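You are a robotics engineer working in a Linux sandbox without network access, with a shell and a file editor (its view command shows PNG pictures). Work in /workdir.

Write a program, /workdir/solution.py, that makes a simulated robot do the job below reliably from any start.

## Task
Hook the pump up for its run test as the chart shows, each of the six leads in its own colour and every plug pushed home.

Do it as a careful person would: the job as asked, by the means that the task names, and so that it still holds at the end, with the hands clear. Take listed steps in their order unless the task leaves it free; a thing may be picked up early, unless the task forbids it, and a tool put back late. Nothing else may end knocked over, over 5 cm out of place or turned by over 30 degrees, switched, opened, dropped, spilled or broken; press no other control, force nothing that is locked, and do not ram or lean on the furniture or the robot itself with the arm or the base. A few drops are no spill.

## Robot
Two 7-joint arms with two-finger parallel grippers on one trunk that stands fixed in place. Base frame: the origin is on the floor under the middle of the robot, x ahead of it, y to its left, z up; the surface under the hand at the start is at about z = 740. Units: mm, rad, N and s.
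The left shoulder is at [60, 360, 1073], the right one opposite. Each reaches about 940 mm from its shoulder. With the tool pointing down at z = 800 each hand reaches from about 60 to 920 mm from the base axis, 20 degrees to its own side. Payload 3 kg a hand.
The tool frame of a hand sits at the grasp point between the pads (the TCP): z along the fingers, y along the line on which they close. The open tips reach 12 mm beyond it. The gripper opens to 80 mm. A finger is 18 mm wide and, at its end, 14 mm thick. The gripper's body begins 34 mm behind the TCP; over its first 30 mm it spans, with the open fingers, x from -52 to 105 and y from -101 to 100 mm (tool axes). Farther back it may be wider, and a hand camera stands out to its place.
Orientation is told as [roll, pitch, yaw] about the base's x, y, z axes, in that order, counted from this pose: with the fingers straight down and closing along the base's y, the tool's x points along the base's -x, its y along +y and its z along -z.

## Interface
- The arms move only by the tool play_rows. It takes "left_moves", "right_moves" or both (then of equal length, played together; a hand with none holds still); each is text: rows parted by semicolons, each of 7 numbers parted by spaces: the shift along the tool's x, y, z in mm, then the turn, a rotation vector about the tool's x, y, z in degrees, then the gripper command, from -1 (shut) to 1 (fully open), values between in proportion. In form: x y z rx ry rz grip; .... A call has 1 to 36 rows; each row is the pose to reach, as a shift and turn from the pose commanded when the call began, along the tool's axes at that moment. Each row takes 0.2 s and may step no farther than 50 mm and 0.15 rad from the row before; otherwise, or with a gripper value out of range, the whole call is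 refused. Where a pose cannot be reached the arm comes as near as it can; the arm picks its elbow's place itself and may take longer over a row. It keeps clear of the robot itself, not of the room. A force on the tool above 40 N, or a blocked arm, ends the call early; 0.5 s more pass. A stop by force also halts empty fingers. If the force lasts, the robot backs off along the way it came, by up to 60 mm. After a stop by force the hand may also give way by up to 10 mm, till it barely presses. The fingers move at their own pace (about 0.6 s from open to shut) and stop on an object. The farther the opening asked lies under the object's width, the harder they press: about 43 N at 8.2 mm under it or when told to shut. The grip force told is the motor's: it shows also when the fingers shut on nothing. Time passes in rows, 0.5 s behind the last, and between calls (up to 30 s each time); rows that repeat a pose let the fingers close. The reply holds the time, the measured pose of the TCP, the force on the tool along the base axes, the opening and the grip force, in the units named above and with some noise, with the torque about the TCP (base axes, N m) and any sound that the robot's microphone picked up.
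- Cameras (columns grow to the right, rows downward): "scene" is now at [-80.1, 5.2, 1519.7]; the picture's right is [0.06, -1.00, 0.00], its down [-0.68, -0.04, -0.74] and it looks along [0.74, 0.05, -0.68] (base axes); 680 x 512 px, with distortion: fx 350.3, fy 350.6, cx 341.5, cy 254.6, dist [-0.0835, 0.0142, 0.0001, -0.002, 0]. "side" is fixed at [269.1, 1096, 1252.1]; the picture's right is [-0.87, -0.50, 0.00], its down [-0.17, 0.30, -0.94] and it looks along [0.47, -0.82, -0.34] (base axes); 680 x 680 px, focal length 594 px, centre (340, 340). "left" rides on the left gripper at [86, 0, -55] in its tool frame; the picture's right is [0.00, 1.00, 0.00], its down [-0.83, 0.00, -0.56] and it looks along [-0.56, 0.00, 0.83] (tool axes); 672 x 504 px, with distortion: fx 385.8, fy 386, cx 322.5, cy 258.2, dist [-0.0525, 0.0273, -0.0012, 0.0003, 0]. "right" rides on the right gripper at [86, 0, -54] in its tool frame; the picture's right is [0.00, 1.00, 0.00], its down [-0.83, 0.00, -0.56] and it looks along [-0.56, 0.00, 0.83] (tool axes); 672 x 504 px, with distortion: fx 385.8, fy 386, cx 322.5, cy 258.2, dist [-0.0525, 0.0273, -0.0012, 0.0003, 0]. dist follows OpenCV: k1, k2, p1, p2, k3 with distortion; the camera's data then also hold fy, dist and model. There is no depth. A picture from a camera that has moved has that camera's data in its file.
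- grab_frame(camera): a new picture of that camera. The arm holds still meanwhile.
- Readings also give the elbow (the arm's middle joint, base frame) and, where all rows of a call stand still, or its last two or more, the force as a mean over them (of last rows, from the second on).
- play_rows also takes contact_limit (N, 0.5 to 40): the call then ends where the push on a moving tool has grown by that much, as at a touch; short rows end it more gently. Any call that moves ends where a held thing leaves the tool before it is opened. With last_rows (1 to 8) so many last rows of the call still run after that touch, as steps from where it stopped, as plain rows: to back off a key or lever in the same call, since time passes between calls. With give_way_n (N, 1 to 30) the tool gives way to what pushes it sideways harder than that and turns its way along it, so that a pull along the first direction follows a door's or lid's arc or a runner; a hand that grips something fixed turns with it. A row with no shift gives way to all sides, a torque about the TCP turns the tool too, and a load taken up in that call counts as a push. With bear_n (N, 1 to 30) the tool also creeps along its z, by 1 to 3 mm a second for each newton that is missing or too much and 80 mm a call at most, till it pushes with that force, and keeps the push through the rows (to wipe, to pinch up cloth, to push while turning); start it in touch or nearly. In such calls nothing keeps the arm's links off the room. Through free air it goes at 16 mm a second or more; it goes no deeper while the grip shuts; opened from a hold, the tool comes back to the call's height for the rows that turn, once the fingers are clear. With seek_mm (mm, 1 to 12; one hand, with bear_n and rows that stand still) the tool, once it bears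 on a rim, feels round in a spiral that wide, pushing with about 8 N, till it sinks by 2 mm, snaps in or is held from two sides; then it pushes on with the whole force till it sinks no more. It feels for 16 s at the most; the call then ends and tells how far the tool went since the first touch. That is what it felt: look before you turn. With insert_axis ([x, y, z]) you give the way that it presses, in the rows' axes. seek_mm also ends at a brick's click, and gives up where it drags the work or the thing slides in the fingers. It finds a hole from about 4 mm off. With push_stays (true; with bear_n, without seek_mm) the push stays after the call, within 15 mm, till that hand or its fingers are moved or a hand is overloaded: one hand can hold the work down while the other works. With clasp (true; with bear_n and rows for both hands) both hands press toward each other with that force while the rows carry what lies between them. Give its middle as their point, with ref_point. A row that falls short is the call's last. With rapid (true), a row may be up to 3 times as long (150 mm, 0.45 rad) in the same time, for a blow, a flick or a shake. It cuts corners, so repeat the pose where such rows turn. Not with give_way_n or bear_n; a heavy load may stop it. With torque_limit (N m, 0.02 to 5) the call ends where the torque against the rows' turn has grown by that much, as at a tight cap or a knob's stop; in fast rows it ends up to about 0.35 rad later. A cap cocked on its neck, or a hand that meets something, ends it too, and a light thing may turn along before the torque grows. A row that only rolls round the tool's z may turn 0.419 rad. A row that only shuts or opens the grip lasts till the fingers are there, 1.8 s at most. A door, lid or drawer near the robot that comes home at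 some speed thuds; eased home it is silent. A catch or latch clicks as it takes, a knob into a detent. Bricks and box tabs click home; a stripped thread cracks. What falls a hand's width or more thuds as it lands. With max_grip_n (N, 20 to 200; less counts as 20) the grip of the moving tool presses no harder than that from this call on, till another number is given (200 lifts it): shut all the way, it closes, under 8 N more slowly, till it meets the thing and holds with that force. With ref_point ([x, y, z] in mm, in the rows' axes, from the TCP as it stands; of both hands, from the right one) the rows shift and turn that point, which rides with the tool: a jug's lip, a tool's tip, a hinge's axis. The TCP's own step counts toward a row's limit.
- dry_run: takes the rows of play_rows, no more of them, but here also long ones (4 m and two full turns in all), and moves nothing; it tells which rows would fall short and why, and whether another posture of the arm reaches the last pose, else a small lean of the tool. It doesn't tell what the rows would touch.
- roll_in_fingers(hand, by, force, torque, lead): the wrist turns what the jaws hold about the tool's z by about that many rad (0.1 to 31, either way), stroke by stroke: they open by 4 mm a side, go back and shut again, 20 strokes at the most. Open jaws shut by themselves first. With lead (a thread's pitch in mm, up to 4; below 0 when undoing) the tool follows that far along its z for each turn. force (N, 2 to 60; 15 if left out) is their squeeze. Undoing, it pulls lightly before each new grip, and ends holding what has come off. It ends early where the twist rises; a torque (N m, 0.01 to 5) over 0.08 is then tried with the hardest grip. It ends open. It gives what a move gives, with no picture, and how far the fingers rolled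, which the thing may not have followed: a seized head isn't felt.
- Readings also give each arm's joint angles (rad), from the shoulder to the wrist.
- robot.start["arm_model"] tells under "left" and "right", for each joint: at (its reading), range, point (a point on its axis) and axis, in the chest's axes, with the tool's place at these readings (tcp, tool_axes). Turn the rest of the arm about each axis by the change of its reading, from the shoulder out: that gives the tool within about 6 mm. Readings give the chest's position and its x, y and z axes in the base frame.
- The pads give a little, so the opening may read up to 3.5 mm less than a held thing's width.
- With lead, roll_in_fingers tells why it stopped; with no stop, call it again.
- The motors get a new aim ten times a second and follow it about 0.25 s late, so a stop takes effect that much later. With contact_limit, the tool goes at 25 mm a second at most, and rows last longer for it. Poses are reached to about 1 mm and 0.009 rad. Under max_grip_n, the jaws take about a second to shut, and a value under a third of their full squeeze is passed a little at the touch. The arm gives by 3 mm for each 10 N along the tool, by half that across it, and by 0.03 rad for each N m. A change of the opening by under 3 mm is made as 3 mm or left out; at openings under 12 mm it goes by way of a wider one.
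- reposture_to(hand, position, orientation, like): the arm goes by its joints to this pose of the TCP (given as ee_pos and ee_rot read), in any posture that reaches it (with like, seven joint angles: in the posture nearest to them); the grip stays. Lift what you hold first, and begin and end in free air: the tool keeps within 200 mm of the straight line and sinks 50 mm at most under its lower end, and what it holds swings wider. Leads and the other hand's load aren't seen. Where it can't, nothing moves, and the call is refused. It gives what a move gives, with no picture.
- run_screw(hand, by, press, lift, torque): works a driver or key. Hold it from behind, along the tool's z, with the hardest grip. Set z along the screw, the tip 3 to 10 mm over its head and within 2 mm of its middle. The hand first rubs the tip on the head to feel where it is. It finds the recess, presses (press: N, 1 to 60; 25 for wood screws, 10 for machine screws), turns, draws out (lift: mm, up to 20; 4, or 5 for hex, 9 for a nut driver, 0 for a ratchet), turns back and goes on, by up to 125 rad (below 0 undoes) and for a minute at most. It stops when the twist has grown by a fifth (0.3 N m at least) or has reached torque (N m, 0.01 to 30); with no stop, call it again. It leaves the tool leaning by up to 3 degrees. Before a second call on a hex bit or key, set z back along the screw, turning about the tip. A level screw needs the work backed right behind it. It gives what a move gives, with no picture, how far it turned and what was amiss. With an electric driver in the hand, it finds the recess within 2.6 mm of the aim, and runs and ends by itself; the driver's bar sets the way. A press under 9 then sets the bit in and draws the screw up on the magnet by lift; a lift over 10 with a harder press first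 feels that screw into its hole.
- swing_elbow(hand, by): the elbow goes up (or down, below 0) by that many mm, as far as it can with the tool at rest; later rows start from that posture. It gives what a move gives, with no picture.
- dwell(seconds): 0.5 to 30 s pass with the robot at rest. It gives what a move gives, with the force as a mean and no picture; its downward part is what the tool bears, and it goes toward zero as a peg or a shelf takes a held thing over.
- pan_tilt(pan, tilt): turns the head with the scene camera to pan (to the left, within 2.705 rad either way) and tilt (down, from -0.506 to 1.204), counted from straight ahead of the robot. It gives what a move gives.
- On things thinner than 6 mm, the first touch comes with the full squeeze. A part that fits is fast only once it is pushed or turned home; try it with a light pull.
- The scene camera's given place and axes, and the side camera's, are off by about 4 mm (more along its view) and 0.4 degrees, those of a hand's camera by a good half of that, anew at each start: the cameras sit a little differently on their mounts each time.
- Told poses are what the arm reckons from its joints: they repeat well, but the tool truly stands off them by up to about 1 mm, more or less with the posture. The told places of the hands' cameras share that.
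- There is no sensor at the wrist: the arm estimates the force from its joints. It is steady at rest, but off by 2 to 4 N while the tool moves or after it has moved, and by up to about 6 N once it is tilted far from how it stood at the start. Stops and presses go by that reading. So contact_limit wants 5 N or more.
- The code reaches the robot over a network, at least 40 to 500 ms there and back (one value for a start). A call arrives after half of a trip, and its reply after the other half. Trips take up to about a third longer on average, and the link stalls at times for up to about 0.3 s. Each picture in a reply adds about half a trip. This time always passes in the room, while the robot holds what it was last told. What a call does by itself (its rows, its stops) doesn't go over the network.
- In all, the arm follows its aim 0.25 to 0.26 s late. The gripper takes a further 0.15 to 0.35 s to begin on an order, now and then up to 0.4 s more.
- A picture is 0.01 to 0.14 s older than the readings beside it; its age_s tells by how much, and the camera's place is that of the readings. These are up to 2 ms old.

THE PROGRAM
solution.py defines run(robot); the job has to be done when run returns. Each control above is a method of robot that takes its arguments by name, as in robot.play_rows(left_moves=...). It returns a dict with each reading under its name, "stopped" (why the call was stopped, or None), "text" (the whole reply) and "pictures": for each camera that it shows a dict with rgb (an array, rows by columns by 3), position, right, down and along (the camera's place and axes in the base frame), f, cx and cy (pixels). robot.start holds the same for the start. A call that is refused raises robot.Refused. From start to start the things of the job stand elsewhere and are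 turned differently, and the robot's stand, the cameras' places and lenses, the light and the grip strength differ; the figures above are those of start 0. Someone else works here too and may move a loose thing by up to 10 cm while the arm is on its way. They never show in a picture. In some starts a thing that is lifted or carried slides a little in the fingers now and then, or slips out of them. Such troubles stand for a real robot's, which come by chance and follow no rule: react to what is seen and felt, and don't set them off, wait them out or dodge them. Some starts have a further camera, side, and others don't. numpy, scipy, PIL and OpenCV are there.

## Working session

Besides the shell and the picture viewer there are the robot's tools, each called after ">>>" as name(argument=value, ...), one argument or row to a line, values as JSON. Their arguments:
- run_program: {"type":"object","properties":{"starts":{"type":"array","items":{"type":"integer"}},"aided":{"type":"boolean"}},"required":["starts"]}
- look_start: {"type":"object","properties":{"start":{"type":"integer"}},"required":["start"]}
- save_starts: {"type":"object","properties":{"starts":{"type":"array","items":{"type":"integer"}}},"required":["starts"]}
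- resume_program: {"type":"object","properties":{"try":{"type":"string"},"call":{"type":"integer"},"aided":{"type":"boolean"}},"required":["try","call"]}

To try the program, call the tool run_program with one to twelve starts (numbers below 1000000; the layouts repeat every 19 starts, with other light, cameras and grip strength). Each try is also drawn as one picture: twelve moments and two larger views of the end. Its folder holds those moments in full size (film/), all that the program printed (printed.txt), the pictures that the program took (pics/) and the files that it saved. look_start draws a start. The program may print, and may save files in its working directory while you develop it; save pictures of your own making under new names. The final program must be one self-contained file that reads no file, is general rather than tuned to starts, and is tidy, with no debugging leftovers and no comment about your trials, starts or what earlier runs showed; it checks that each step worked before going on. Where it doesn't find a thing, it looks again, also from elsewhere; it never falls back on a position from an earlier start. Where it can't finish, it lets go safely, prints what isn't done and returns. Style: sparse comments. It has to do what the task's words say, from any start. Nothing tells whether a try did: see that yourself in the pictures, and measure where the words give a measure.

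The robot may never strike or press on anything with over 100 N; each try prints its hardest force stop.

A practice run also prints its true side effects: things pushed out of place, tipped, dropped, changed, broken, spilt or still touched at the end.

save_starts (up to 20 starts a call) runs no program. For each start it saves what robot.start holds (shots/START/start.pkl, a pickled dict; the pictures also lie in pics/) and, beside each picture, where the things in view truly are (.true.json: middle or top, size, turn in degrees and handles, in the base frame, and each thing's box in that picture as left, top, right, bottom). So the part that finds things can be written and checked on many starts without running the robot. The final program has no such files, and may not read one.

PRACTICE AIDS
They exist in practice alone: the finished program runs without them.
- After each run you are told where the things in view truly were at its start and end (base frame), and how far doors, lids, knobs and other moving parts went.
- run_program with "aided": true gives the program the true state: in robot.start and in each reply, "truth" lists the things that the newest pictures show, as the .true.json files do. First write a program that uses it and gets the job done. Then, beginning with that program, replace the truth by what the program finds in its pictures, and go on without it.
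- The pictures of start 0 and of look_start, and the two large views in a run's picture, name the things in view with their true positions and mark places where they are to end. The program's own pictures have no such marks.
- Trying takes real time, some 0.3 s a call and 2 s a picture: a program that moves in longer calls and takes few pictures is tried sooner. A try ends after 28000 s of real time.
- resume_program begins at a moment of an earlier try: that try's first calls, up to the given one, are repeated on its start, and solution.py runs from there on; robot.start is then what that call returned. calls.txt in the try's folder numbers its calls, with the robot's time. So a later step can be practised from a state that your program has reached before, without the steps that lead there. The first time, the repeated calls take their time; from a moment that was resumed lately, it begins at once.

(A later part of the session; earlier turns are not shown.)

```bash
cd /workdir; cat src/d_bench.py
```

```text
# ---------------------------------------------------------------- the bench from above (rig frame, 1 mm cells)

MAP_FROM, MAP_SHAPE, MAP_Z = vec(-330, -640), (420, 1280), 4.0
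CELLS = np.dstack([*(np.indices(MAP_SHAPE) + MAP_FROM[:, None, None]), np.full(MAP_SHAPE, MAP_Z)])
HUES = {"red": (1.8, 0.48, 0.43), "blue": (0.49, 0.92, 1.67), "green": (0.48, 1.35, 0.7), "yellow": (2, 1.6, 0.53)}
LAID_LENGTH = CORD_LENGTH - 25  # of a cord that hangs from a socket, as seen from above
RIG_PARTS = [cuboid((0, BOX_DEPTH), (a, b), (0, h)) for a, b, h in BOXES] + [cuboid((4, BOX_DEPTH), (-312, 312), (0, 20))]


class Plug:
    """A loose plug: where it lies or its cord is lost from sight, where it belongs and how its cord runs."""

    def __init__(self, colour, pose, seen=True, unseen_cord=0, hanging=False):
        self.colour, self.pose, self.seen, self.unseen_cord, self.hanging = colour, pose, seen, unseen_cord, hanging
        self.socket = self.twin = self.other_end = self.anchored = self.course = self.grip = self.crowded = None

    @property
    def boot(self):
        return self.pose.at((BOOT_END, 0, 0))

    @property
    def near_boxes(self):
        """Whether it must be moved before leads hang over it."""
        return self.seen and self.pose.p[0] > -107 and self.grip is None

    def foreseen(self):
        """Roughly where the moved part of its cord will lie once it is plugged in, and how far that drags its twin."""
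        start, end = self.other_end * (1, 1, 0), vec(-38, SOCKETS[self.socket], 0)
        leaving = -FORWARD if self.anchored else unit(self.boot * (1, 1, 0) - start)
        t = np.linspace(0, 1, 30)[:, None]
        for share in range(0, 460, 10):
            kept = 0 if self.anchored else share
            first = start + kept * leaving
            swing = 20 + (share if self.anchored else 0.5 * min(np.linalg.norm(end - first), 250))
            course = first + (end - first) * t * t * (3 - 2 * t) + 3 * swing * t * (1 - t) * ((1 - t) * leaving - t * FORWARD)
            excess = kept + np.linalg.norm(np.diff(course, axis=0), axis=1).sum() - LAID_LENGTH
            if excess > 0:
                break
        return course, excess * leaving * (share == 0 and not self.anchored)


def exposure(places):
    """How surely other leads, once plugged in, would hem in a plug that lies here: from 0 to 2."""
    x, y = places[..., 0], np.abs(places[..., 1])
    return (1 - ramp(y, 150, 320)) * (0.6 + 0.4 * ramp(x, -215, -190)) + ramp(x, -165, -100) * (1 - ramp(y, 320, 380))


def cell_of(points):
    cells = np.rint(np.asarray(points)[..., :2] - MAP_FROM).astype(int)
    return np.clip(cells[..., 0], 0, MAP_SHAPE[0] - 1), np.clip(cells[..., 1], 0, MAP_SHAPE[1] - 1)


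def paint(layer, points, value):
    corners = np.clip(np.rint(points[:, :2] - MAP_FROM), -5000, 5000).astype(np.int32)[:, ::-1]
    cv2.fillConvexPoly(layer, cv2.convexHull(corners), value)


def grown(layer, radius):
    return cv2.dilate(layer, disc(2 * radius + 1))


def ramp(values, low, high):
    return np.clip((values - low) / (high - low), 0, 1)


def crisp(response, least):
    """1 inside things that give this response, 0 on their blurred fringe and elsewhere."""
    peak = grown(np.maximum(response, 1e-3), 4)
    return ramp(response / peak, 0.45, 0.7) * ramp(response, least, least + 0.12)


def seen_behind(view, points):
    """Where on the map this picture shows points that stand above it."""
    return view.eye + (points - view.eye) * (view.eye[2] - MAP_Z) / np.maximum(view.eye[2] - points[:, 2:], 1)


def from_above(view, things):
    """The picture's log colours on the map's cells, and the cells that these things leave in sight."""
    uv = view.project(CELLS)
    hidden = np.zeros(MAP_SHAPE, np.uint8)
    for part in things + [view.tool.at(part) for part in finger_parts(view.gap)]:
        paint(hidden, seen_behind(view, part), 1)
    colours = np.log(sample(cv2.GaussianBlur(view.rgb, (0, 0), 0.6), uv) + 10)
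    return colours, view.shows(uv) & (grown(hidden, 1) == 0)


def find_front_edge(views):
    """The x of the bench's front edge, from its brown facing; None where it doesn't show."""
    profiles = []
    for view in views:
        colours, seen = from_above(view, [])
        brown = np.ma.array(colours[..., 0] - colours[..., 2], mask=~seen)[:200, 240:-240]
        profiles.append(np.ma.median(brown[:-5] - brown[5:], axis=1).filled(0))
    drop = ndimage.uniform_filter1d(np.mean(profiles, 0), 3)
    return MAP_FROM[0] + np.argmax(drop) + 4 if drop.max() > 0.1 else None


def find_fixtures(views):
    """Cells beside the boxes that show something large, such as the chart."""
    found = np.zeros(MAP_SHAPE, np.uint8)
    for view in views:
        colours, seen = from_above(view, RIG_PARTS)
        tint = colours - np.median(colours[seen & (CELLS[..., 0] > -220)], axis=0)
        odd = seen & (tint.mean(2) + 2 * np.ptp(tint, axis=2) > 0.4) & (CELLS[..., 0] > -150) & (np.abs(CELLS[..., 1]) > 296)
        odd = cv2.morphologyEx(odd.astype(np.uint8), cv2.MORPH_OPEN, disc(7))
        found |= cv2.morphologyEx(cv2.morphologyEx(odd, cv2.MORPH_CLOSE, disc(13)), cv2.MORPH_OPEN, disc(27))
    count, labels, stats, _ = cv2.connectedComponentsWithStats(grown(found, 12))
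    fixtures = np.zeros(MAP_SHAPE, np.uint8)
    for k in range(1, count):
        if stats[k, cv2.CC_STAT_AREA] > 5000:
            outline = CELLS[(labels == k) & (found > 0)]
            paint(fixtures, np.vstack([outline, outline + (400, 0, 0)]), 1)
    return grown(fixtures, 3) > 0


class Survey:
    """What lies where on the bench: a score for each colour in each cell, and the loose plugs."""

    def __init__(self, views, fixtures, edge, plugged):
        self.edge, self.plugged, self.on_bench = edge, plugged, CELLS[..., 0] > edge + 3
        self.lenient = len(views) > 2
        standing = [mouth_of(socket) + cuboid((-44, 0), (-9, 9), (-8, 8)) for socket in plugged]
        tint, nearest = np.zeros((*MAP_SHAPE, 3), np.float32), np.full(MAP_SHAPE, np.inf)
        self.views, self.source = views, np.zeros(MAP_SHAPE, int)
        for k, view in enumerate(views):
            colours, seen = from_above(view, RIG_PARTS + standing)
            seen &= ~fixtures & (CELLS[..., 0] > edge - 18)
            if not seen.any():
                continue
            distance = np.where(seen, np.linalg.norm(CELLS - view.eye, axis=2), np.inf)
            better = distance < nearest
            tint[better] = (colours - self.background(colours, seen))[better]
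            nearest[better], self.source[better] = distance[better], k
        self.seen = np.isfinite(nearest)
        light = tint.mean(2)
        hues = np.log(list(HUES.values()))
        along = (tint - light[..., None]) @ unit(hues - hues.mean(1, keepdims=True)).T.astype(np.float32)
        grey = 1 - ramp(along.max(2), 0.15, 0.35)
        self.scores = {name: crisp(along[..., k], 0.2) * (along.argmax(2) == k) for k, name in enumerate(HUES)}
        self.scores["white"] = crisp(light, 0.2) * grey
        self.scores["black"] = crisp(-light, 0.35) * grey
        self.dim = ramp(-light, 0.08, 0.28) * grey
        self.brass = (crisp(along[..., 3], 0.15) * (along[..., 3] > 0.8 * along.max(2))).astype(np.float32)

    @staticmethod
    def background(colours, seen):
        coarse, known = colours[2::5, 2::5], seen[2::5, 2::5]
        coarse = np.where(known[..., None], coarse, np.median(colours[seen], axis=0))
        smooth = cv2.medianBlur((coarse * 45).astype(np.uint8), 13).astype(np.float32) / 45
        return cv2.resize(cv2.GaussianBlur(smooth, (0, 0), 1.5), MAP_SHAPE[::-1])

    def view_of(self, place):
        return self.views[self.source[cell_of(place)]]

    def likeness(self, colour, places, yaws, lenient):
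        """How much like a plug of this colour each place and heading looks; if lenient, other cords may cross it."""
        own = self.scores[colour]
        body, pin_weight = (self.dim, 1.0) if colour == "black" else (own, 0.5)
        brass, c, s = self.brass, np.cos(yaws), np.sin(yaws)
        if lenient:
            others = grown(np.max([score for name, score in self.scores.items() if name != colour], 0), 1)
            body, brass = np.maximum(body, 0.6 * others), np.maximum(brass, 0.35 * others)

        def mean(layer, xs, ys):
            x, y = (grid.reshape(-1, 1) for grid in np.meshgrid(xs, ys))
            offsets = np.stack([x * c - y * s, x * s + y * c], -1)
            return layer[cell_of(places[:, None, None, :2] + offsets)].mean(1)

        along = range(-12, 13, 3)
        filled = np.minimum(mean(body, along, (-4.5, -2.5)), mean(body, along, (2.5, 4.5)))
        pin = mean(brass, range(18, 29, 2), (-1, 0, 1)) - mean(self.brass, (35, 39), (-1, 1))
        spill = mean(own, (-10, 0, 10), (-11, 11)) + mean(own, (19, 23, 27), (-6, 6)) + mean(own, (-19, -25), (-7, 7))
        tail = mean(self.dim, (-17, -19), (-1, 1)) + mean(own, (-26, -29, -32), (-1, 0, 1))
        return (1.5 - pin_weight) * filled + pin_weight * pin + 0.25 * (tail - spill)

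    def candidates(self, colour, lenient, known):
        """Plugs of this colour apart from the known ones, the most likely first."""
        body = self.dim if colour == "black" else self.scores[colour]
        likely = cv2.filter2D(body.astype(np.float32), -1, disc(11) / disc(11).sum()) > (0.52 if lenient else 0.6)
        if colour == "black":
            likely &= (cv2.dilate(self.brass, np.ones((41, 41))) > 0.8) & (CELLS[..., 0] < -8 * lenient)
        places, yaws = CELLS[::2, ::2][likely[::2, ::2]][:3000], np.radians(np.arange(0, 360, 6))
        poses = [plug.pose for plug in known]
        for _ in range(5):
            for pose in poses:
                near = np.abs(pose.local(places))
                places = places[(near[:, 0] > 24) | (near[:, 1] > 9)]
            likeness = self.likeness(colour, places, yaws, lenient) if len(places) else np.zeros(1)
            self.notes.append((colour, round(float(likeness.max()), 2), lenient))  #dev
            if likeness.max() < (1.0 if lenient else 1.1):
                return
            at, yaw = np.unravel_index(likeness.argmax(), likeness.shape)
            poses = [Pose(vec(*places[at, :2], BODY_FLAT), turned(np.degrees(yaws[yaw])))]
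            spread = vec(3, 2, 0.01, 0.01, 0.01, 5)
            fitted, share = align([self.view_of(poses[0].p)], plug_outline(colour), poses[0], spread, (4, 2.5, 2))
            self.notes.append((colour, "share", round(share, 2)))  #dev
            if likeness.max() + share > (1.3 if lenient else 1.65):
                yield Plug(colour, fitted if share > 0.4 else poses[0])

    def find_plugs(self, colour, count):
        if colour == "black":
            _, labels, stats, _ = cv2.connectedComponentsWithStats((self.brass > 0.5).astype(np.uint8))
            self.brass[grown((stats[:, 2:4].max(1) > 30)[labels].astype(np.uint8) * (labels > 0), 1) > 0] = 0
        plugs = []
        for lenient in (False, True)[:1 + self.lenient]:
            for plug in islice(self.candidates(colour, lenient, plugs), count - len(plugs)):
                plugs.append(plug)
                paint(self.brass, plug.pose.at(cuboid((-16, 33), (-7, 7), (0,))), 0)
        return plugs

    def trace(self, colour, start, end=None):
        """The cord's course, a point each mm, from near start to near end or to as far as it shows."""
        own = ((self.scores[colour] > 0.4) & self.on_bench)[::2, ::2]
        passable = (grown(own.astype(np.uint8), 7) > 0) | (np.abs(CELLS[::2, ::2, 0] - self.edge) < 3)
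        points, on_cord = CELLS[::2, ::2][passable], own[passable]
        if not on_cord.any():
            return np.zeros((0, 3))
        pairs = KDTree(points).query_pairs(4.6, output_type="ndarray")
        length = np.linalg.norm(points[pairs[:, 0]] - points[pairs[:, 1]], axis=1)
        cost = length * np.where(on_cord[pairs].all(1), 1, 6)
        graph = sparse.coo_matrix((cost, pairs.T), shape=(len(points),) * 2)

        def nearest(place, among):
            return np.argmin(np.where(among, np.linalg.norm(points[:, :2] - place[:2], axis=1), np.inf))

        distance, before = dijkstra(graph, directed=False, indices=nearest(start, on_cord), return_predecessors=True)
        found = on_cord & np.isfinite(distance)
        course = [np.argmax(np.where(found, distance, -1)) if end is None else nearest(end, found)]
        while before[course[-1]] >= 0:
            course.append(before[course[-1]])
        course = ndimage.gaussian_filter1d(points[course[::-1]], 1.5, axis=0, mode="nearest")
        along = np.append(0, np.cumsum(np.linalg.norm(np.diff(course, axis=0), axis=1)))
        return np.stack([np.interp(np.arange(along[-1] + 1), along, values) for values in course.T], 1)

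    def lost_end(self, colour, start):
        """Stands for a plug that doesn't show: where its cord, followed from start, is lost from sight."""
        course = self.trace(colour, start)
        if len(course) < 60:
            return []
        ahead, hanging = unit(course[-1] - course[-12]), course[-1, 0] < self.edge + 15
        pose = Pose(course[-1] - BOOT_END * ahead, turned(heading(ahead)))
        return [Plug(colour, pose, False, np.clip(CORD_LENGTH - len(course), 0, 330 if hanging else 100), hanging)]

    def loose_ends(self, colour):
        """The plugs of this lead that aren't in their sockets yet, from left to right."""
        free = [socket for socket in CHART[colour] if socket not in self.plugged]
        plugs = self.find_plugs(colour, len(free))
        ends = [mouth_of(socket) + (-40, 0, 0) for socket in CHART[colour] if socket in self.plugged]
        ends += [plug.boot for plug in plugs]
        if len(plugs) < len(free):
            ends = ends or list(self.trace(colour, vec(-120, 0, 0))[-1:])
            plugs += self.lost_end(colour, ends[0]) if ends else []
        plugs.sort(key=lambda plug: -plug.pose.p[1])
        for plug, socket in zip(plugs, free):
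            plug.socket, plug.anchored = socket, len(free) == 1
            plug.twin = next((other for other in plugs if other is not plug), None)
            plug.other_end = plug.twin.boot if plug.twin else ends[0]
            plug.course = self.trace(colour, plug.other_end, plug.boot)
        return plugs

    def burden(self, plug):
        """How much the loose leads that lie over its cord would be disturbed if this plug were lifted."""
        cells, load = cell_of(plug.course), 0
        for colour, score in self.scores.items():
            if colour != plug.colour:
                hidden = (score[cells] > 0.5) & (self.scores[plug.colour][cells] < 0.3)
                loose = sum(socket not in self.plugged for socket in CHART[colour])
                if hidden.sum() > 3:
                    load += (0.3 + 0.35 * loose) * np.flatnonzero(hidden)[-1] / CORD_LENGTH
        return load

    notes = []  #dev
```

```bash
cd /workdir; cat src/e_grips.py src/f_hands.py
```

```text
# ---------------------------------------------------------------- where a hand has room

SIDE_OPENING, END_OPENING = 20.0, 37.0
END_REACH = PAD_TIP + BOOT_RADIUS - 0.2
CLEAR, ON_A_CORD, THROUGH_CORDS = 1.5, 4.6, 8.2  # how deep a hand may reach into the map of heights
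ALOFT = 8.0  # there, the height of cords that hang in the air or lie over a plug


def grid(x, y, z):
    return cuboid(np.atleast_1d(x), np.atleast_1d(y), np.atleast_1d(z))


def fingertip_points(opening):
    """The fingertips' lower surface and the space between them, in tool axes."""
    across = np.linspace(-1, 1, round(opening / 2 + FINGER_THICK)) * (opening / 2 + FINGER_THICK)
    return np.vstack([grid((9, 7, 4, 0, -4, -9), across, PAD_TIP), grid((9, -9), across, (8, 3, -4))])


def hand_points(opening):
    """The rest of the hand's lower surface: finger roots, body, rear block, camera and wrist."""
    roots = [grid((-11, 11), side * (opening / 2 + out), z) for side in (1, -1) for out, z in ((20, -14), (27, -25))]
    body = grid((-19, 19), np.linspace(-104, 104, 30), (-37, -65))
    block = [grid(x, (-16, 0, 16), z) for x, z in ((-30, -45.5), (-38, -45.5), (-46, -45.5), (-53, -45.5), (-53, -84))]
    camera = [grid(x, np.linspace(-15, 15, 5), z) for x, z in ((74, -62), (83, -56), (92.5, -50), (99, -58), (110, -72))]
    wrist = [ring(z, radius, 24)[:, ::-1] for z, radius in ((-115, 86), (-150, 86), (-200, 60), (-260, 60))]
    return np.vstack([*roots, body, *block, *camera, *wrist])


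def tip_height(pitch):
    """How high the TCP is when the fingertips stand on the bench."""
    return PAD_HALF * np.sin(np.radians(pitch)) + PAD_TIP * np.cos(np.radians(pitch))


class SideGrip(namedtuple("SideGrip", "turn pitch back")):
    """Along the plug, on the sides of its body, back mm behind its middle."""
    opening, squeeze, gaps = SIDE_OPENING, 200, (9.5, 14.5)

    def on(self, plug):
        x, y, z = plug.at((-self.back, 0, 0))
        raised = z - BODY_FLAT if z > 14 else 0
        return Pose(vec(x, y, tip_height(self.pitch) + raised), tool_axes(heading(plug.R[:, 0]) + self.turn, self.pitch))

    def shifts_up(self, plug):
        """The way that draws the plug back from under whatever may lie on its nose, and lifts it."""
        back = -(PIN_TIP - 6 + self.back) * toward(heading(plug.R[:, 0]))
        back[0] = min(back[0], max(-130 - plug.p[0], 0))
        return [share * back + height * UP for share, height in ((0.2, 8), (0.6, 11), (1, 14), (1, 55))]


class SkewGrip(SideGrip):
    """Askew on the sides of its body: the closing fingers turn the plug into line."""
    opening = 31.0


class CordGrip(SideGrip):
    """On the cord, just behind the plug."""
    opening, squeeze, gaps = 17.0, 25, (0.8, 5)


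class EndGrip(namedtuple("EndGrip", "turn pitch offset")):
    """Across the plug, on the ends of its body above pin and boot: works close to the boxes."""
    opening, squeeze, gaps = END_OPENING, 25, (24, 31)

    def on(self, plug):
        R = tool_axes(heading(plug.R[:, 0]) + self.turn, self.pitch)
        return Pose(plug.p - R @ vec(self.offset, 0, END_REACH), R)

    def shifts_up(self, plug):
        return [vec(-3, 0, 14), vec(-12, 0, 60)]


# Grips to plug in with. The tester is tall enough to meet the hand's rear block, unless the hand leans back further.
PLUGGING_GRIPS = [SideGrip(0, 29, 8), SideGrip(0, 26, 8)]
TESTER_GRIPS = [SideGrip(0, 33, 11), SideGrip(0, 30, 8), SideGrip(0, 27, 10)]

# Grips that only carry.
END_GRIPS = [EndGrip(side * 90 + skew, pitch, offset) for skew in (0, -6, 6, -12, 12)
             for pitch, offset in ((30, 4), (31, 0), (34, -3), (35.3, -5)) for side in (1, -1)]
TOP_GRIPS = [SideGrip(turn, pitch, back) for back in (0, -7, 7, -13, 13) for pitch in (0, 22) for turn in (0, 180)]
SKEW_GRIPS = [SkewGrip(side * skew, 31, back) for skew in (10, 18, 25, 31) for back in (3, 9) for side in (1, -1)]
CORD_GRIPS = [CordGrip(turn, pitch, 33) for pitch in (0, 22) for turn in (0, 180)]


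def square(grip):
    return grip._replace(turn=90 * round(grip.turn / 90))


def footprint(pose, margin=0.0):
    return pose.at(grid((BOOT_END - margin, PIN_TIP + margin), (-BODY_RADIUS - margin, BODY_RADIUS + margin), 0))


class Room:
    """The heights of what stands and lies on the bench."""

    def __init__(self, survey, plugs, plugged, fixtures):
        self.survey, self.plugs = survey, plugs
        tall = np.where(fixtures, 300, 0).astype(np.float32)
        for part in RIG_PARTS[::-1]:
            paint(tall, part, part[:, 2].max())
        for socket in plugged:
            paint(tall, mouth_of(socket) + grid((-48, -1), (-8, 8), 0), SOCKET_Z + 7)
        self.tall = np.where(grown(tall, 1) > 0, grown(tall, 1) + 3, 0)
        self.cords = {colour: (score > 0.5) & survey.on_bench for colour, score in survey.scores.items()}
        beside_others = grown(np.any([self.cords[c] for c in COLOURS if c != "black"], 0).astype(np.uint8), 2)
        self.cords["black"] &= (beside_others == 0) & (grown(self.tall, 7) < 100)
        self.cord_heights = {colour: cells * np.float32(2 * CORD_RADIUS) for colour, cells in self.cords.items()}
        for socket in plugged:
            colour = COLOUR_OF[socket]
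            hanging = self.cords[colour] & (np.linalg.norm(CELLS - mouth_of(socket), axis=2) < 135)
            self.cord_heights[colour][grown(hanging.astype(np.uint8), 1) > 0] = ALOFT

    def heights(self, without_plug=None, without_cord=None):
        low = np.max([heights for colour, heights in self.cord_heights.items() if colour != without_cord], 0)
        if without_plug:
            own = np.zeros(MAP_SHAPE, np.uint8)
            paint(own, footprint(without_plug.pose, 4), 1)
            low[(own > 0) & (self.cords[without_plug.colour] | self.cords["black"])] = 0
            paint(low, footprint(without_plug.pose, 1.5), 0)
            for x in self.covered(without_plug):
                paint(low, without_plug.pose.at(grid((x - 4, x + 4), (-12, 12), 0)), ALOFT)
        for plug in self.plugs:
            if plug is not without_plug:
                paint(low, plug.pose.at(grid((BOOT_END, PIN_TIP), (-2, 2), 0)), 9)
                paint(low, plug.pose.at(grid((-BODY_HALF, BODY_HALF), (-6, 6), 0)), 2 * BODY_FLAT)
        return np.maximum(low, self.tall)

    @staticmethod
    def intrusion(heights, tool, opening):
        """How deep (mm) the hand in this pose reaches into things."""
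        points = tool.at(np.vstack([fingertip_points(opening), hand_points(opening)]))
        under = heights[cell_of(points)]
        depth = np.sort(np.where(under > 0, under - points[:, 2], 0))
        return max(depth[-2], depth[-1] - 4, 0)

    def passable(self, rows):
        return all(self.intrusion(self.tall, row, END_OPENING) == 0 for row in rows)

    def grips_for(self, pose, grips, heights, allowed=CLEAR):
        return [g for g in grips if self.intrusion(heights, g.on(pose), g.opening) < allowed]

    def best_grip(self, plug, grips):
        """The first of these grips that has room at this plug, if any, and whether cords lie in its way."""
        heights = self.heights(plug)
        for allowed in CLEAR, ON_A_CORD:
            for grip in self.grips_for(plug.pose, grips, heights, allowed):
                return grip, allowed > CLEAR
        return None, True

    def pinches(self, plug, within):
        """Places along the plug's cord and hand poses that have room to pinch it there, from the plug back."""
        heights, course = self.heights(None, plug.colour), plug.course
        along = len(course) - 16
        while along > max(len(course) - within, 30):
            found = False
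            if course[along, 0] > self.survey.edge + 14 and self.cords[plug.colour][cell_of(course[along])]:
                yaw = heading(course[along + 7] - course[along - 7])
                for turn, pitch in ((0, 0), (180, 0), (0, 22), (180, 22), (30, 20), (-30, 20), (150, 20), (-150, 20)):
                    tool = Pose(vec(*course[along, :2], tip_height(pitch)), tool_axes(yaw + turn, pitch))
                    if self.intrusion(heights, tool, CordGrip.opening + 3) < CLEAR:
                        found = True
                        yield along, tool
            along -= 40 if found else 5

    def covered(self, plug):
        """The places along a plug's body over which another lead's cord lies."""
        view, scores, along = self.survey.view_of(plug.pose.p), self.survey.scores, np.arange(-12, 13)
        on_top, beside = (cell_of(seen_behind(view, plug.pose.at(grid(x, y, BODY_FLAT / 2))))
                          for x, y in ((along, (-2, 0, 2)), (np.arange(-26, 27), (-11, -9, 9, 11))))
        places = set()
        for score in scores.values():
            over = (score[on_top] > 0.5) & (scores[plug.colour][on_top] <= 0.5)
            if over.sum() > 6 and np.sum(score[beside] > 0.5) > 6:
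                places.update(along[over.reshape(-1, 3).any(1)])
        return places

    def harm(self, plug, course):
        """How many other plugs would be hemmed in by this one in its socket, with its cord on this course."""
        if plug.anchored:
            course = np.vstack([course, course * (0.7, 1, 1)])
        harm = 0
        for neighbour in self.plugs:
            if neighbour.colour != plug.colour:
                now, then = (np.linalg.norm((run - neighbour.pose.p)[:, :2], axis=1).min(initial=99)
                             for run in (plug.course, course))
                x, y, _ = neighbour.pose.at((-25, 0, 0))
                harm += max(ramp(now, 12, 55) - ramp(then, 12, 55), 0) + 0.4 * (x > -157 and abs(y - SOCKETS[plug.socket]) < 40)
        return harm

    def overlaying(self, plug, places, ahead):
        """A cost for each of these places and directions, by how near its cord would run to other leads' plugs."""
        bend = places - 110 * ahead
        trail = np.concatenate([np.linspace(places - 25 * ahead, bend, 10), np.linspace(bend, plug.other_end, 36)[:24]])
        cost = np.zeros(len(places))
        for neighbour in self.plugs:
            if neighbour.colour != plug.colour:
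                nearest = np.linalg.norm((trail - neighbour.pose.p)[..., :2], axis=2).min(0)
                cost += 0.03 * np.maximum(32 - nearest, 0) + 0.08 * np.maximum(18 - nearest, 0)
        return cost

    def crowding(self, heights, places, ahead):
        """A cost for each of these places and directions, by how near other things would be to a plug there."""
        to_cord, to_plug = (ndimage.distance_transform_edt(heights < level) for level in (1, 8))
        along = places[:, None] + np.arange(-24, 31, 6)[:, None] * ahead[:, None]
        return (0.11 * np.maximum(30 - to_cord[cell_of(along[:, :7])].min(1), 0)
                + 0.4 * np.maximum(30 - to_plug[cell_of(along)].min(1), 0) + 9 * ~self.survey.seen[cell_of(places)])


# ---------------------------------------------------------------- handling a plug

CARRY_X, CARRY_Z, CARRY_STEP = -118.0, 92.0, 18
HOME_DEPTH = PIN_TIP - BODY_HALF - 0.5
PROUD = HOME_DEPTH - 1.4
ARM_STIFFNESS, ARM_STIFFNESS_ACROSS = 3.2, 6.0  # N/mm
ROCKING = [(0, pitch, yaw) for pitch, yaw in ((2, 0), (3.5, 0), (0, 0), (-3.5, 0), (0, 0), (0, 2), (0, -2), (0, 0), (0, 0))]


def hover_over(tool):
    return [tool.moved((-15, 0, 165)), tool.moved((-12, 0, 50))]


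def look_closely(arm, plug):
    """The plug's pose from the hand that hovers over it."""
    view = arm.look()
    offsets = (0, 0, 0, 0), (4, 0, 0, 0), (-4, 0, 0, 0), (0, 0, 3, 0), (0, 0, 2, np.radians(30))
    guesses = [plug.pose.nudged(vec(*offset, 0, 0)) for offset in offsets]
    pose, share = best_fit(view, plug.colour, guesses, vec(2, 2, 1.3, 6, 3, 3), (12, 6, 3, 2))
    if share < 0.45 and plug.colour != "black":
        tip = plug.pose.at((PIN_TIP, 0, 0))
        tail_up = [plug.pose.swung(tip, np.radians(tilt) * plug.pose.R[:, 1]).moved(ahead * plug.pose.R[:, 0] - 4 * UP)
                   for tilt in (18, 28, 38) for ahead in (-6, 0, 6)]
        pose, share = best_fit(view, plug.colour, tail_up, vec(3, 3, 2, 10, 5, 6), (14, 7, 3, 2))
        share -= 0.1
    note("close", keep("close", view=view, pose=pose, colour=plug.colour), pose, share, plug.pose.local(pose.p))  #dev
    if share < (0.4 if plug.colour == "black" else 0.45):
        raise Setback("the plug isn't where it was seen")
    return pose


def holds(arm, grip):
    return grip.gaps[0] < arm.gap < grip.gaps[1]


def take(arm, plug, grip, above_cords=False):
    """Grips the plug that the hand hovers over; returns its pose in the hand."""
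    pose = look_closely(arm, plug)
    rest = arm.touch_down(grip.on(pose), 3 if isinstance(grip, EndGrip) else 4)
    if above_cords and rest < 2.2:
        arm.go(arm.pose.moved((0, 0, 3)))
    arm.set_fingers(0, max_grip_n=grip.squeeze)
    note("took", grip, "rest", rest, "z", arm.pose.p[2] - grip.on(pose).p[2], "gap", arm.gap, "above" * above_cords)  #dev
    if not holds(arm, grip):
        raise Setback("the fingers didn't close on the plug")
    return arm.pose.inverse().then(pose)


def take_cord(arm, colour, tool):
    """Pinches the cord that the hand hovers over, near this pose."""
    view = arm.look()
    shifts = np.arange(-16, 17)[:, None] * tool.R[:, 1]
    strip = vec(*tool.p[:2], CORD_RADIUS + 1) + np.arange(-4, 5)[:, None] * np.cross(tool.R[:, 1], UP)
    profile = sample(view.feature(colour), view.project(shifts[:, None] + strip)).mean(1)
    ridge = ndimage.uniform_filter1d(profile - np.median(profile), 3) * (1 - np.linalg.norm(shifts, axis=1) / 30)
    note("cord", keep("cord", view=view, tool=tool, colour=colour), ridge.max(), ridge.argmax() - 16)  #dev
    if ridge.max() < 0.08:
        raise Setback("the cord isn't where it was seen")
    arm.touch_down(tool.moved(shifts[ridge.argmax()]), 4)
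    arm.set_fingers(0, max_grip_n=CordGrip.squeeze)
    note("pinched", arm.pose.p[2] - tool.p[2], arm.gap)  #dev
    if not holds(arm, CordGrip):
        raise Setback("the fingers didn't close on the cord")


def way_by_cord(plug, along, tool, place):
    """From the pinch on a cord up till its plug dangles, over this place, and down so that the plug lies over."""
    tail, ahead = len(plug.course) - along + plug.unseen_cord - BOOT_END, place.R[:, 0]
    R = turned(heading(ahead) - heading(plug.course[along + 7] - plug.course[along - 7])) @ tool.R
    lift, leash = (tail + 35) * UP, along - 10 if plug.anchored else np.inf
    clear = Pose(vec(plug.course[-1, 0] - 28, plug.course[-1, 1], tool.p[2]), tool.R) if plug.hanging else tool
    landing = [Pose(place.p - (15 + back * tail) * ahead + height * lift + 20 * (1 - height) * UP, R)
               for back, height in ((0, 1), (0.55, 0.62), (0.9, 0))]
    way = [clear.moved(40 * UP), clear.moved(lift), *landing]
    slack = [min(leash - np.linalg.norm(pose.p - plug.other_end), 0) for pose in way]
    return [tool.moved(25 * UP)] + [pose.moved(s * unit(pose.p - plug.other_end)) for pose, s in zip(way, slack)]


def put_down(arm, pose, opening):
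    arm.go(pose.moved((0, 0, 35)), step=CARRY_STEP)
    arm.touch_down(pose, 1)
    arm.set_fingers(opening)
    arm.go(arm.aim.moved((0, 0, 25)), arm.aim.moved((-12, 0, 90)))


def see_in_hand(arm, view, colour, held, anew):
    """The pose of the gripped plug in the hand, or None if the picture doesn't show it well."""
    if not holds(arm, SideGrip):
        raise Setback("the plug slipped out")
    pose = view.tool.then(held)
    guesses = [pose]
    if anew:
        across = view.tool.R[:, 1]
        level = turned(heading(across) - 90, np.degrees(np.arcsin(pose.R[2, 0])), 30 if arm.gap < 11.4 else 0)
        pose = Pose(pose.p - across * view.tool.local(pose.p)[1], level)
        pivot = pose.at((-8, 0, 0))
        guesses = [pose.swung(pivot, -np.radians(tilt) * across).moved((0, 0, drop))
                   for drop in (0, -2.5) for tilt in (0, 7, -7, 14)]
    if colour == "black":
        pose, share = fit_black_from_behind(view, pose)
    else:
        pose, share = best_fit(view, colour, guesses, vec(1, 0.5, 1.2, 4, 4, 1.2), (7, 4, 2, 2))
    note("held", keep("held", view=view, pose=pose, colour=colour), pose, share, "gap", arm.gap, truth_near(arm.arms, colour, pose.p))  #dev
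    return view.tool.inverse().then(pose) if share > (0.55 if colour == "black" else 0.42) else None


def sits_well(held):
    return held is not None and 19 < pitch_of(lined_up(held, np.zeros(3), 0)) < 42


def lined_up(held, mouth, depth):
    """The tool pose that has the held plug's pin on the socket's axis, this deep."""
    R = tool_axes(0, 30)
    axis = R @ held.R[:, 0]
    R = turned(0, -np.degrees(np.arcsin(axis[2]))) @ turned(-heading(axis)) @ R
    return Pose(mouth + (depth, 0, 0) - R @ held.at((PIN_TIP, 0, 0)), R)


def pitch_of(tool):
    return np.degrees(np.arcsin(np.clip(-tool.R[2, 0], -1, 1)))


def depth_allowed(held, socket):
    """How deep the pin can go before the hand itself would meet the box."""
    points = lined_up(held, mouth_of(socket), 0).at(np.vstack([hand_points(14), fingertip_points(14)]))
    return -points[points[:, 2] < box_of(socket)[2] + 2, 0].max() - 1.5


def depth_in_socket(view, colour, mouth):
    """How deep the picture shows a plug in this socket, and how well it bears that out."""
    guesses = [Pose(mouth + (depth - PIN_TIP, 0, 0), turned(0, 0, roll)) for depth in (HOME_DEPTH, 11, 6) for roll in (0, 30)]
    pose, share = best_fit(view, colour, guesses, vec(2.5, 1, 0.2, 10, 1, 2), (5, 3, 2))
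    return pose.at((PIN_TIP, 0, 0))[0] - mouth[0], share


class Push:
    """Pushing a held plug into its socket."""

    def __init__(self, arm, held, mouth):
        self.arm, self.held, self.mouth = arm, held, mouth
        self.free_force = arm.force[0]
        arm.arms.snapped = False

    @property
    def depth(self):
        return self.arm.pose.then(self.held).at((PIN_TIP, 0, 0))[0] - self.mouth[0]

    @property
    def force(self):
        return self.free_force - self.arm.force[0]

    def to(self, depth, limit):
        self.arm.move(self.arm.aim.moved((depth - self.depth - max(self.force, 0) / ARM_STIFFNESS, 0, 0)),
                      step=1.6, contact_limit=limit)
        note("push", depth, limit, "->", self.depth, "F", self.force, "snap", self.arm.arms.snapped)  #dev

    def bear(self, force, turns=((0, 0, 0),) * 9, **options):
        """Bears on the plug with this force, turning it about the socket's mouth by these angles."""
        start = self.arm.aim
        self.arm.move(*(start.swung(self.mouth, turn) for turn in np.radians(turns)),
                      bear_n=force, insert_axis=start.R[0].tolist(), **options)
        note("bear", force, options, "->", self.depth, "F", self.force, self.arm.force, "snap", self.arm.arms.snapped)  #dev

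    def start(self, depth):
        """Gets the pin into the hole; tells whether it is in."""
        self.to(depth, 9)
        stuck = self.depth
        if 1 < stuck < depth - 4:
            self.bear(9, ROCKING)
            return self.depth > max(4.5, stuck + 0.5)
        return stuck > 4.5

    def finish(self):
        """Pushes the plug home, harder and harder till it snaps in or slides in the fingers."""
        self.to(HOME_DEPTH + 5, 30)
        for force in (14, 22, 30):
            if not self.arm.arms.snapped and self.force < force - 3 and self.depth < HOME_DEPTH + 2.5:
                self.bear(force, give_way_n=2)
        if not self.arm.arms.snapped and self.depth < HOME_DEPTH - 2:
            self.bear(24, ROCKING)
        return self.arm.arms.snapped

    def let_go(self):
        ease = max(self.force - 5, 0) / ARM_STIFFNESS
        if ease:
            self.arm.arms.play({self.arm: [self.arm.aim.moved((-ease, 0, 0))]}, 45)
        self.arm.set_fingers(SIDE_OPENING)
        self.arm.aim = self.arm.pose


def grip_in_socket(arm, mouth, depth):
    """Takes a deep grip on a plug in its socket, ready for a push; None if there is no plug."""
    plug = Pose(mouth + (depth - PIN_TIP, 0, 0), np.eye(3))
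    tool = Pose(plug.p + (-5.5, 0, 3), tool_axes(0, 38))
    arm.go(tool.moved((-3, 0, 7)), tool, opening=SIDE_OPENING, step=15)
    push, free = Push(arm, arm.pose.inverse().then(plug), mouth), arm.force
    arm.set_fingers(0, max_grip_n=SideGrip.squeeze)
    note("regrip", depth, arm.gap, arm.force - free)  #dev
    if not holds(arm, SideGrip):
        push.let_go()
        return None
    arm.go(arm.aim.moved(np.clip((arm.force - free) * (0, 1, 1) / ARM_STIFFNESS_ACROSS, -3, 3)))
    return push


def pull_and_shed(arm):
    """Draws the gripped plug out and tips it, so that a cord that was caught on its pin slides off."""
    arm.go(arm.aim.moved((-24, 0, 0)), step=2)
    drawn = arm.aim.moved((-40, 0, 8))
    arm.go(drawn, Pose(drawn.p, tool_axes(0, -5)), Pose(drawn.p + (-15, 0, 45), tool_axes(0, -5)),
           drawn.moved((-15, 0, 45)), step=12)


def back_away(arm):
    arm.go(arm.aim.moved((-8, 0, 14)), arm.aim.moved((-35, 0, 70)), step=25)
```

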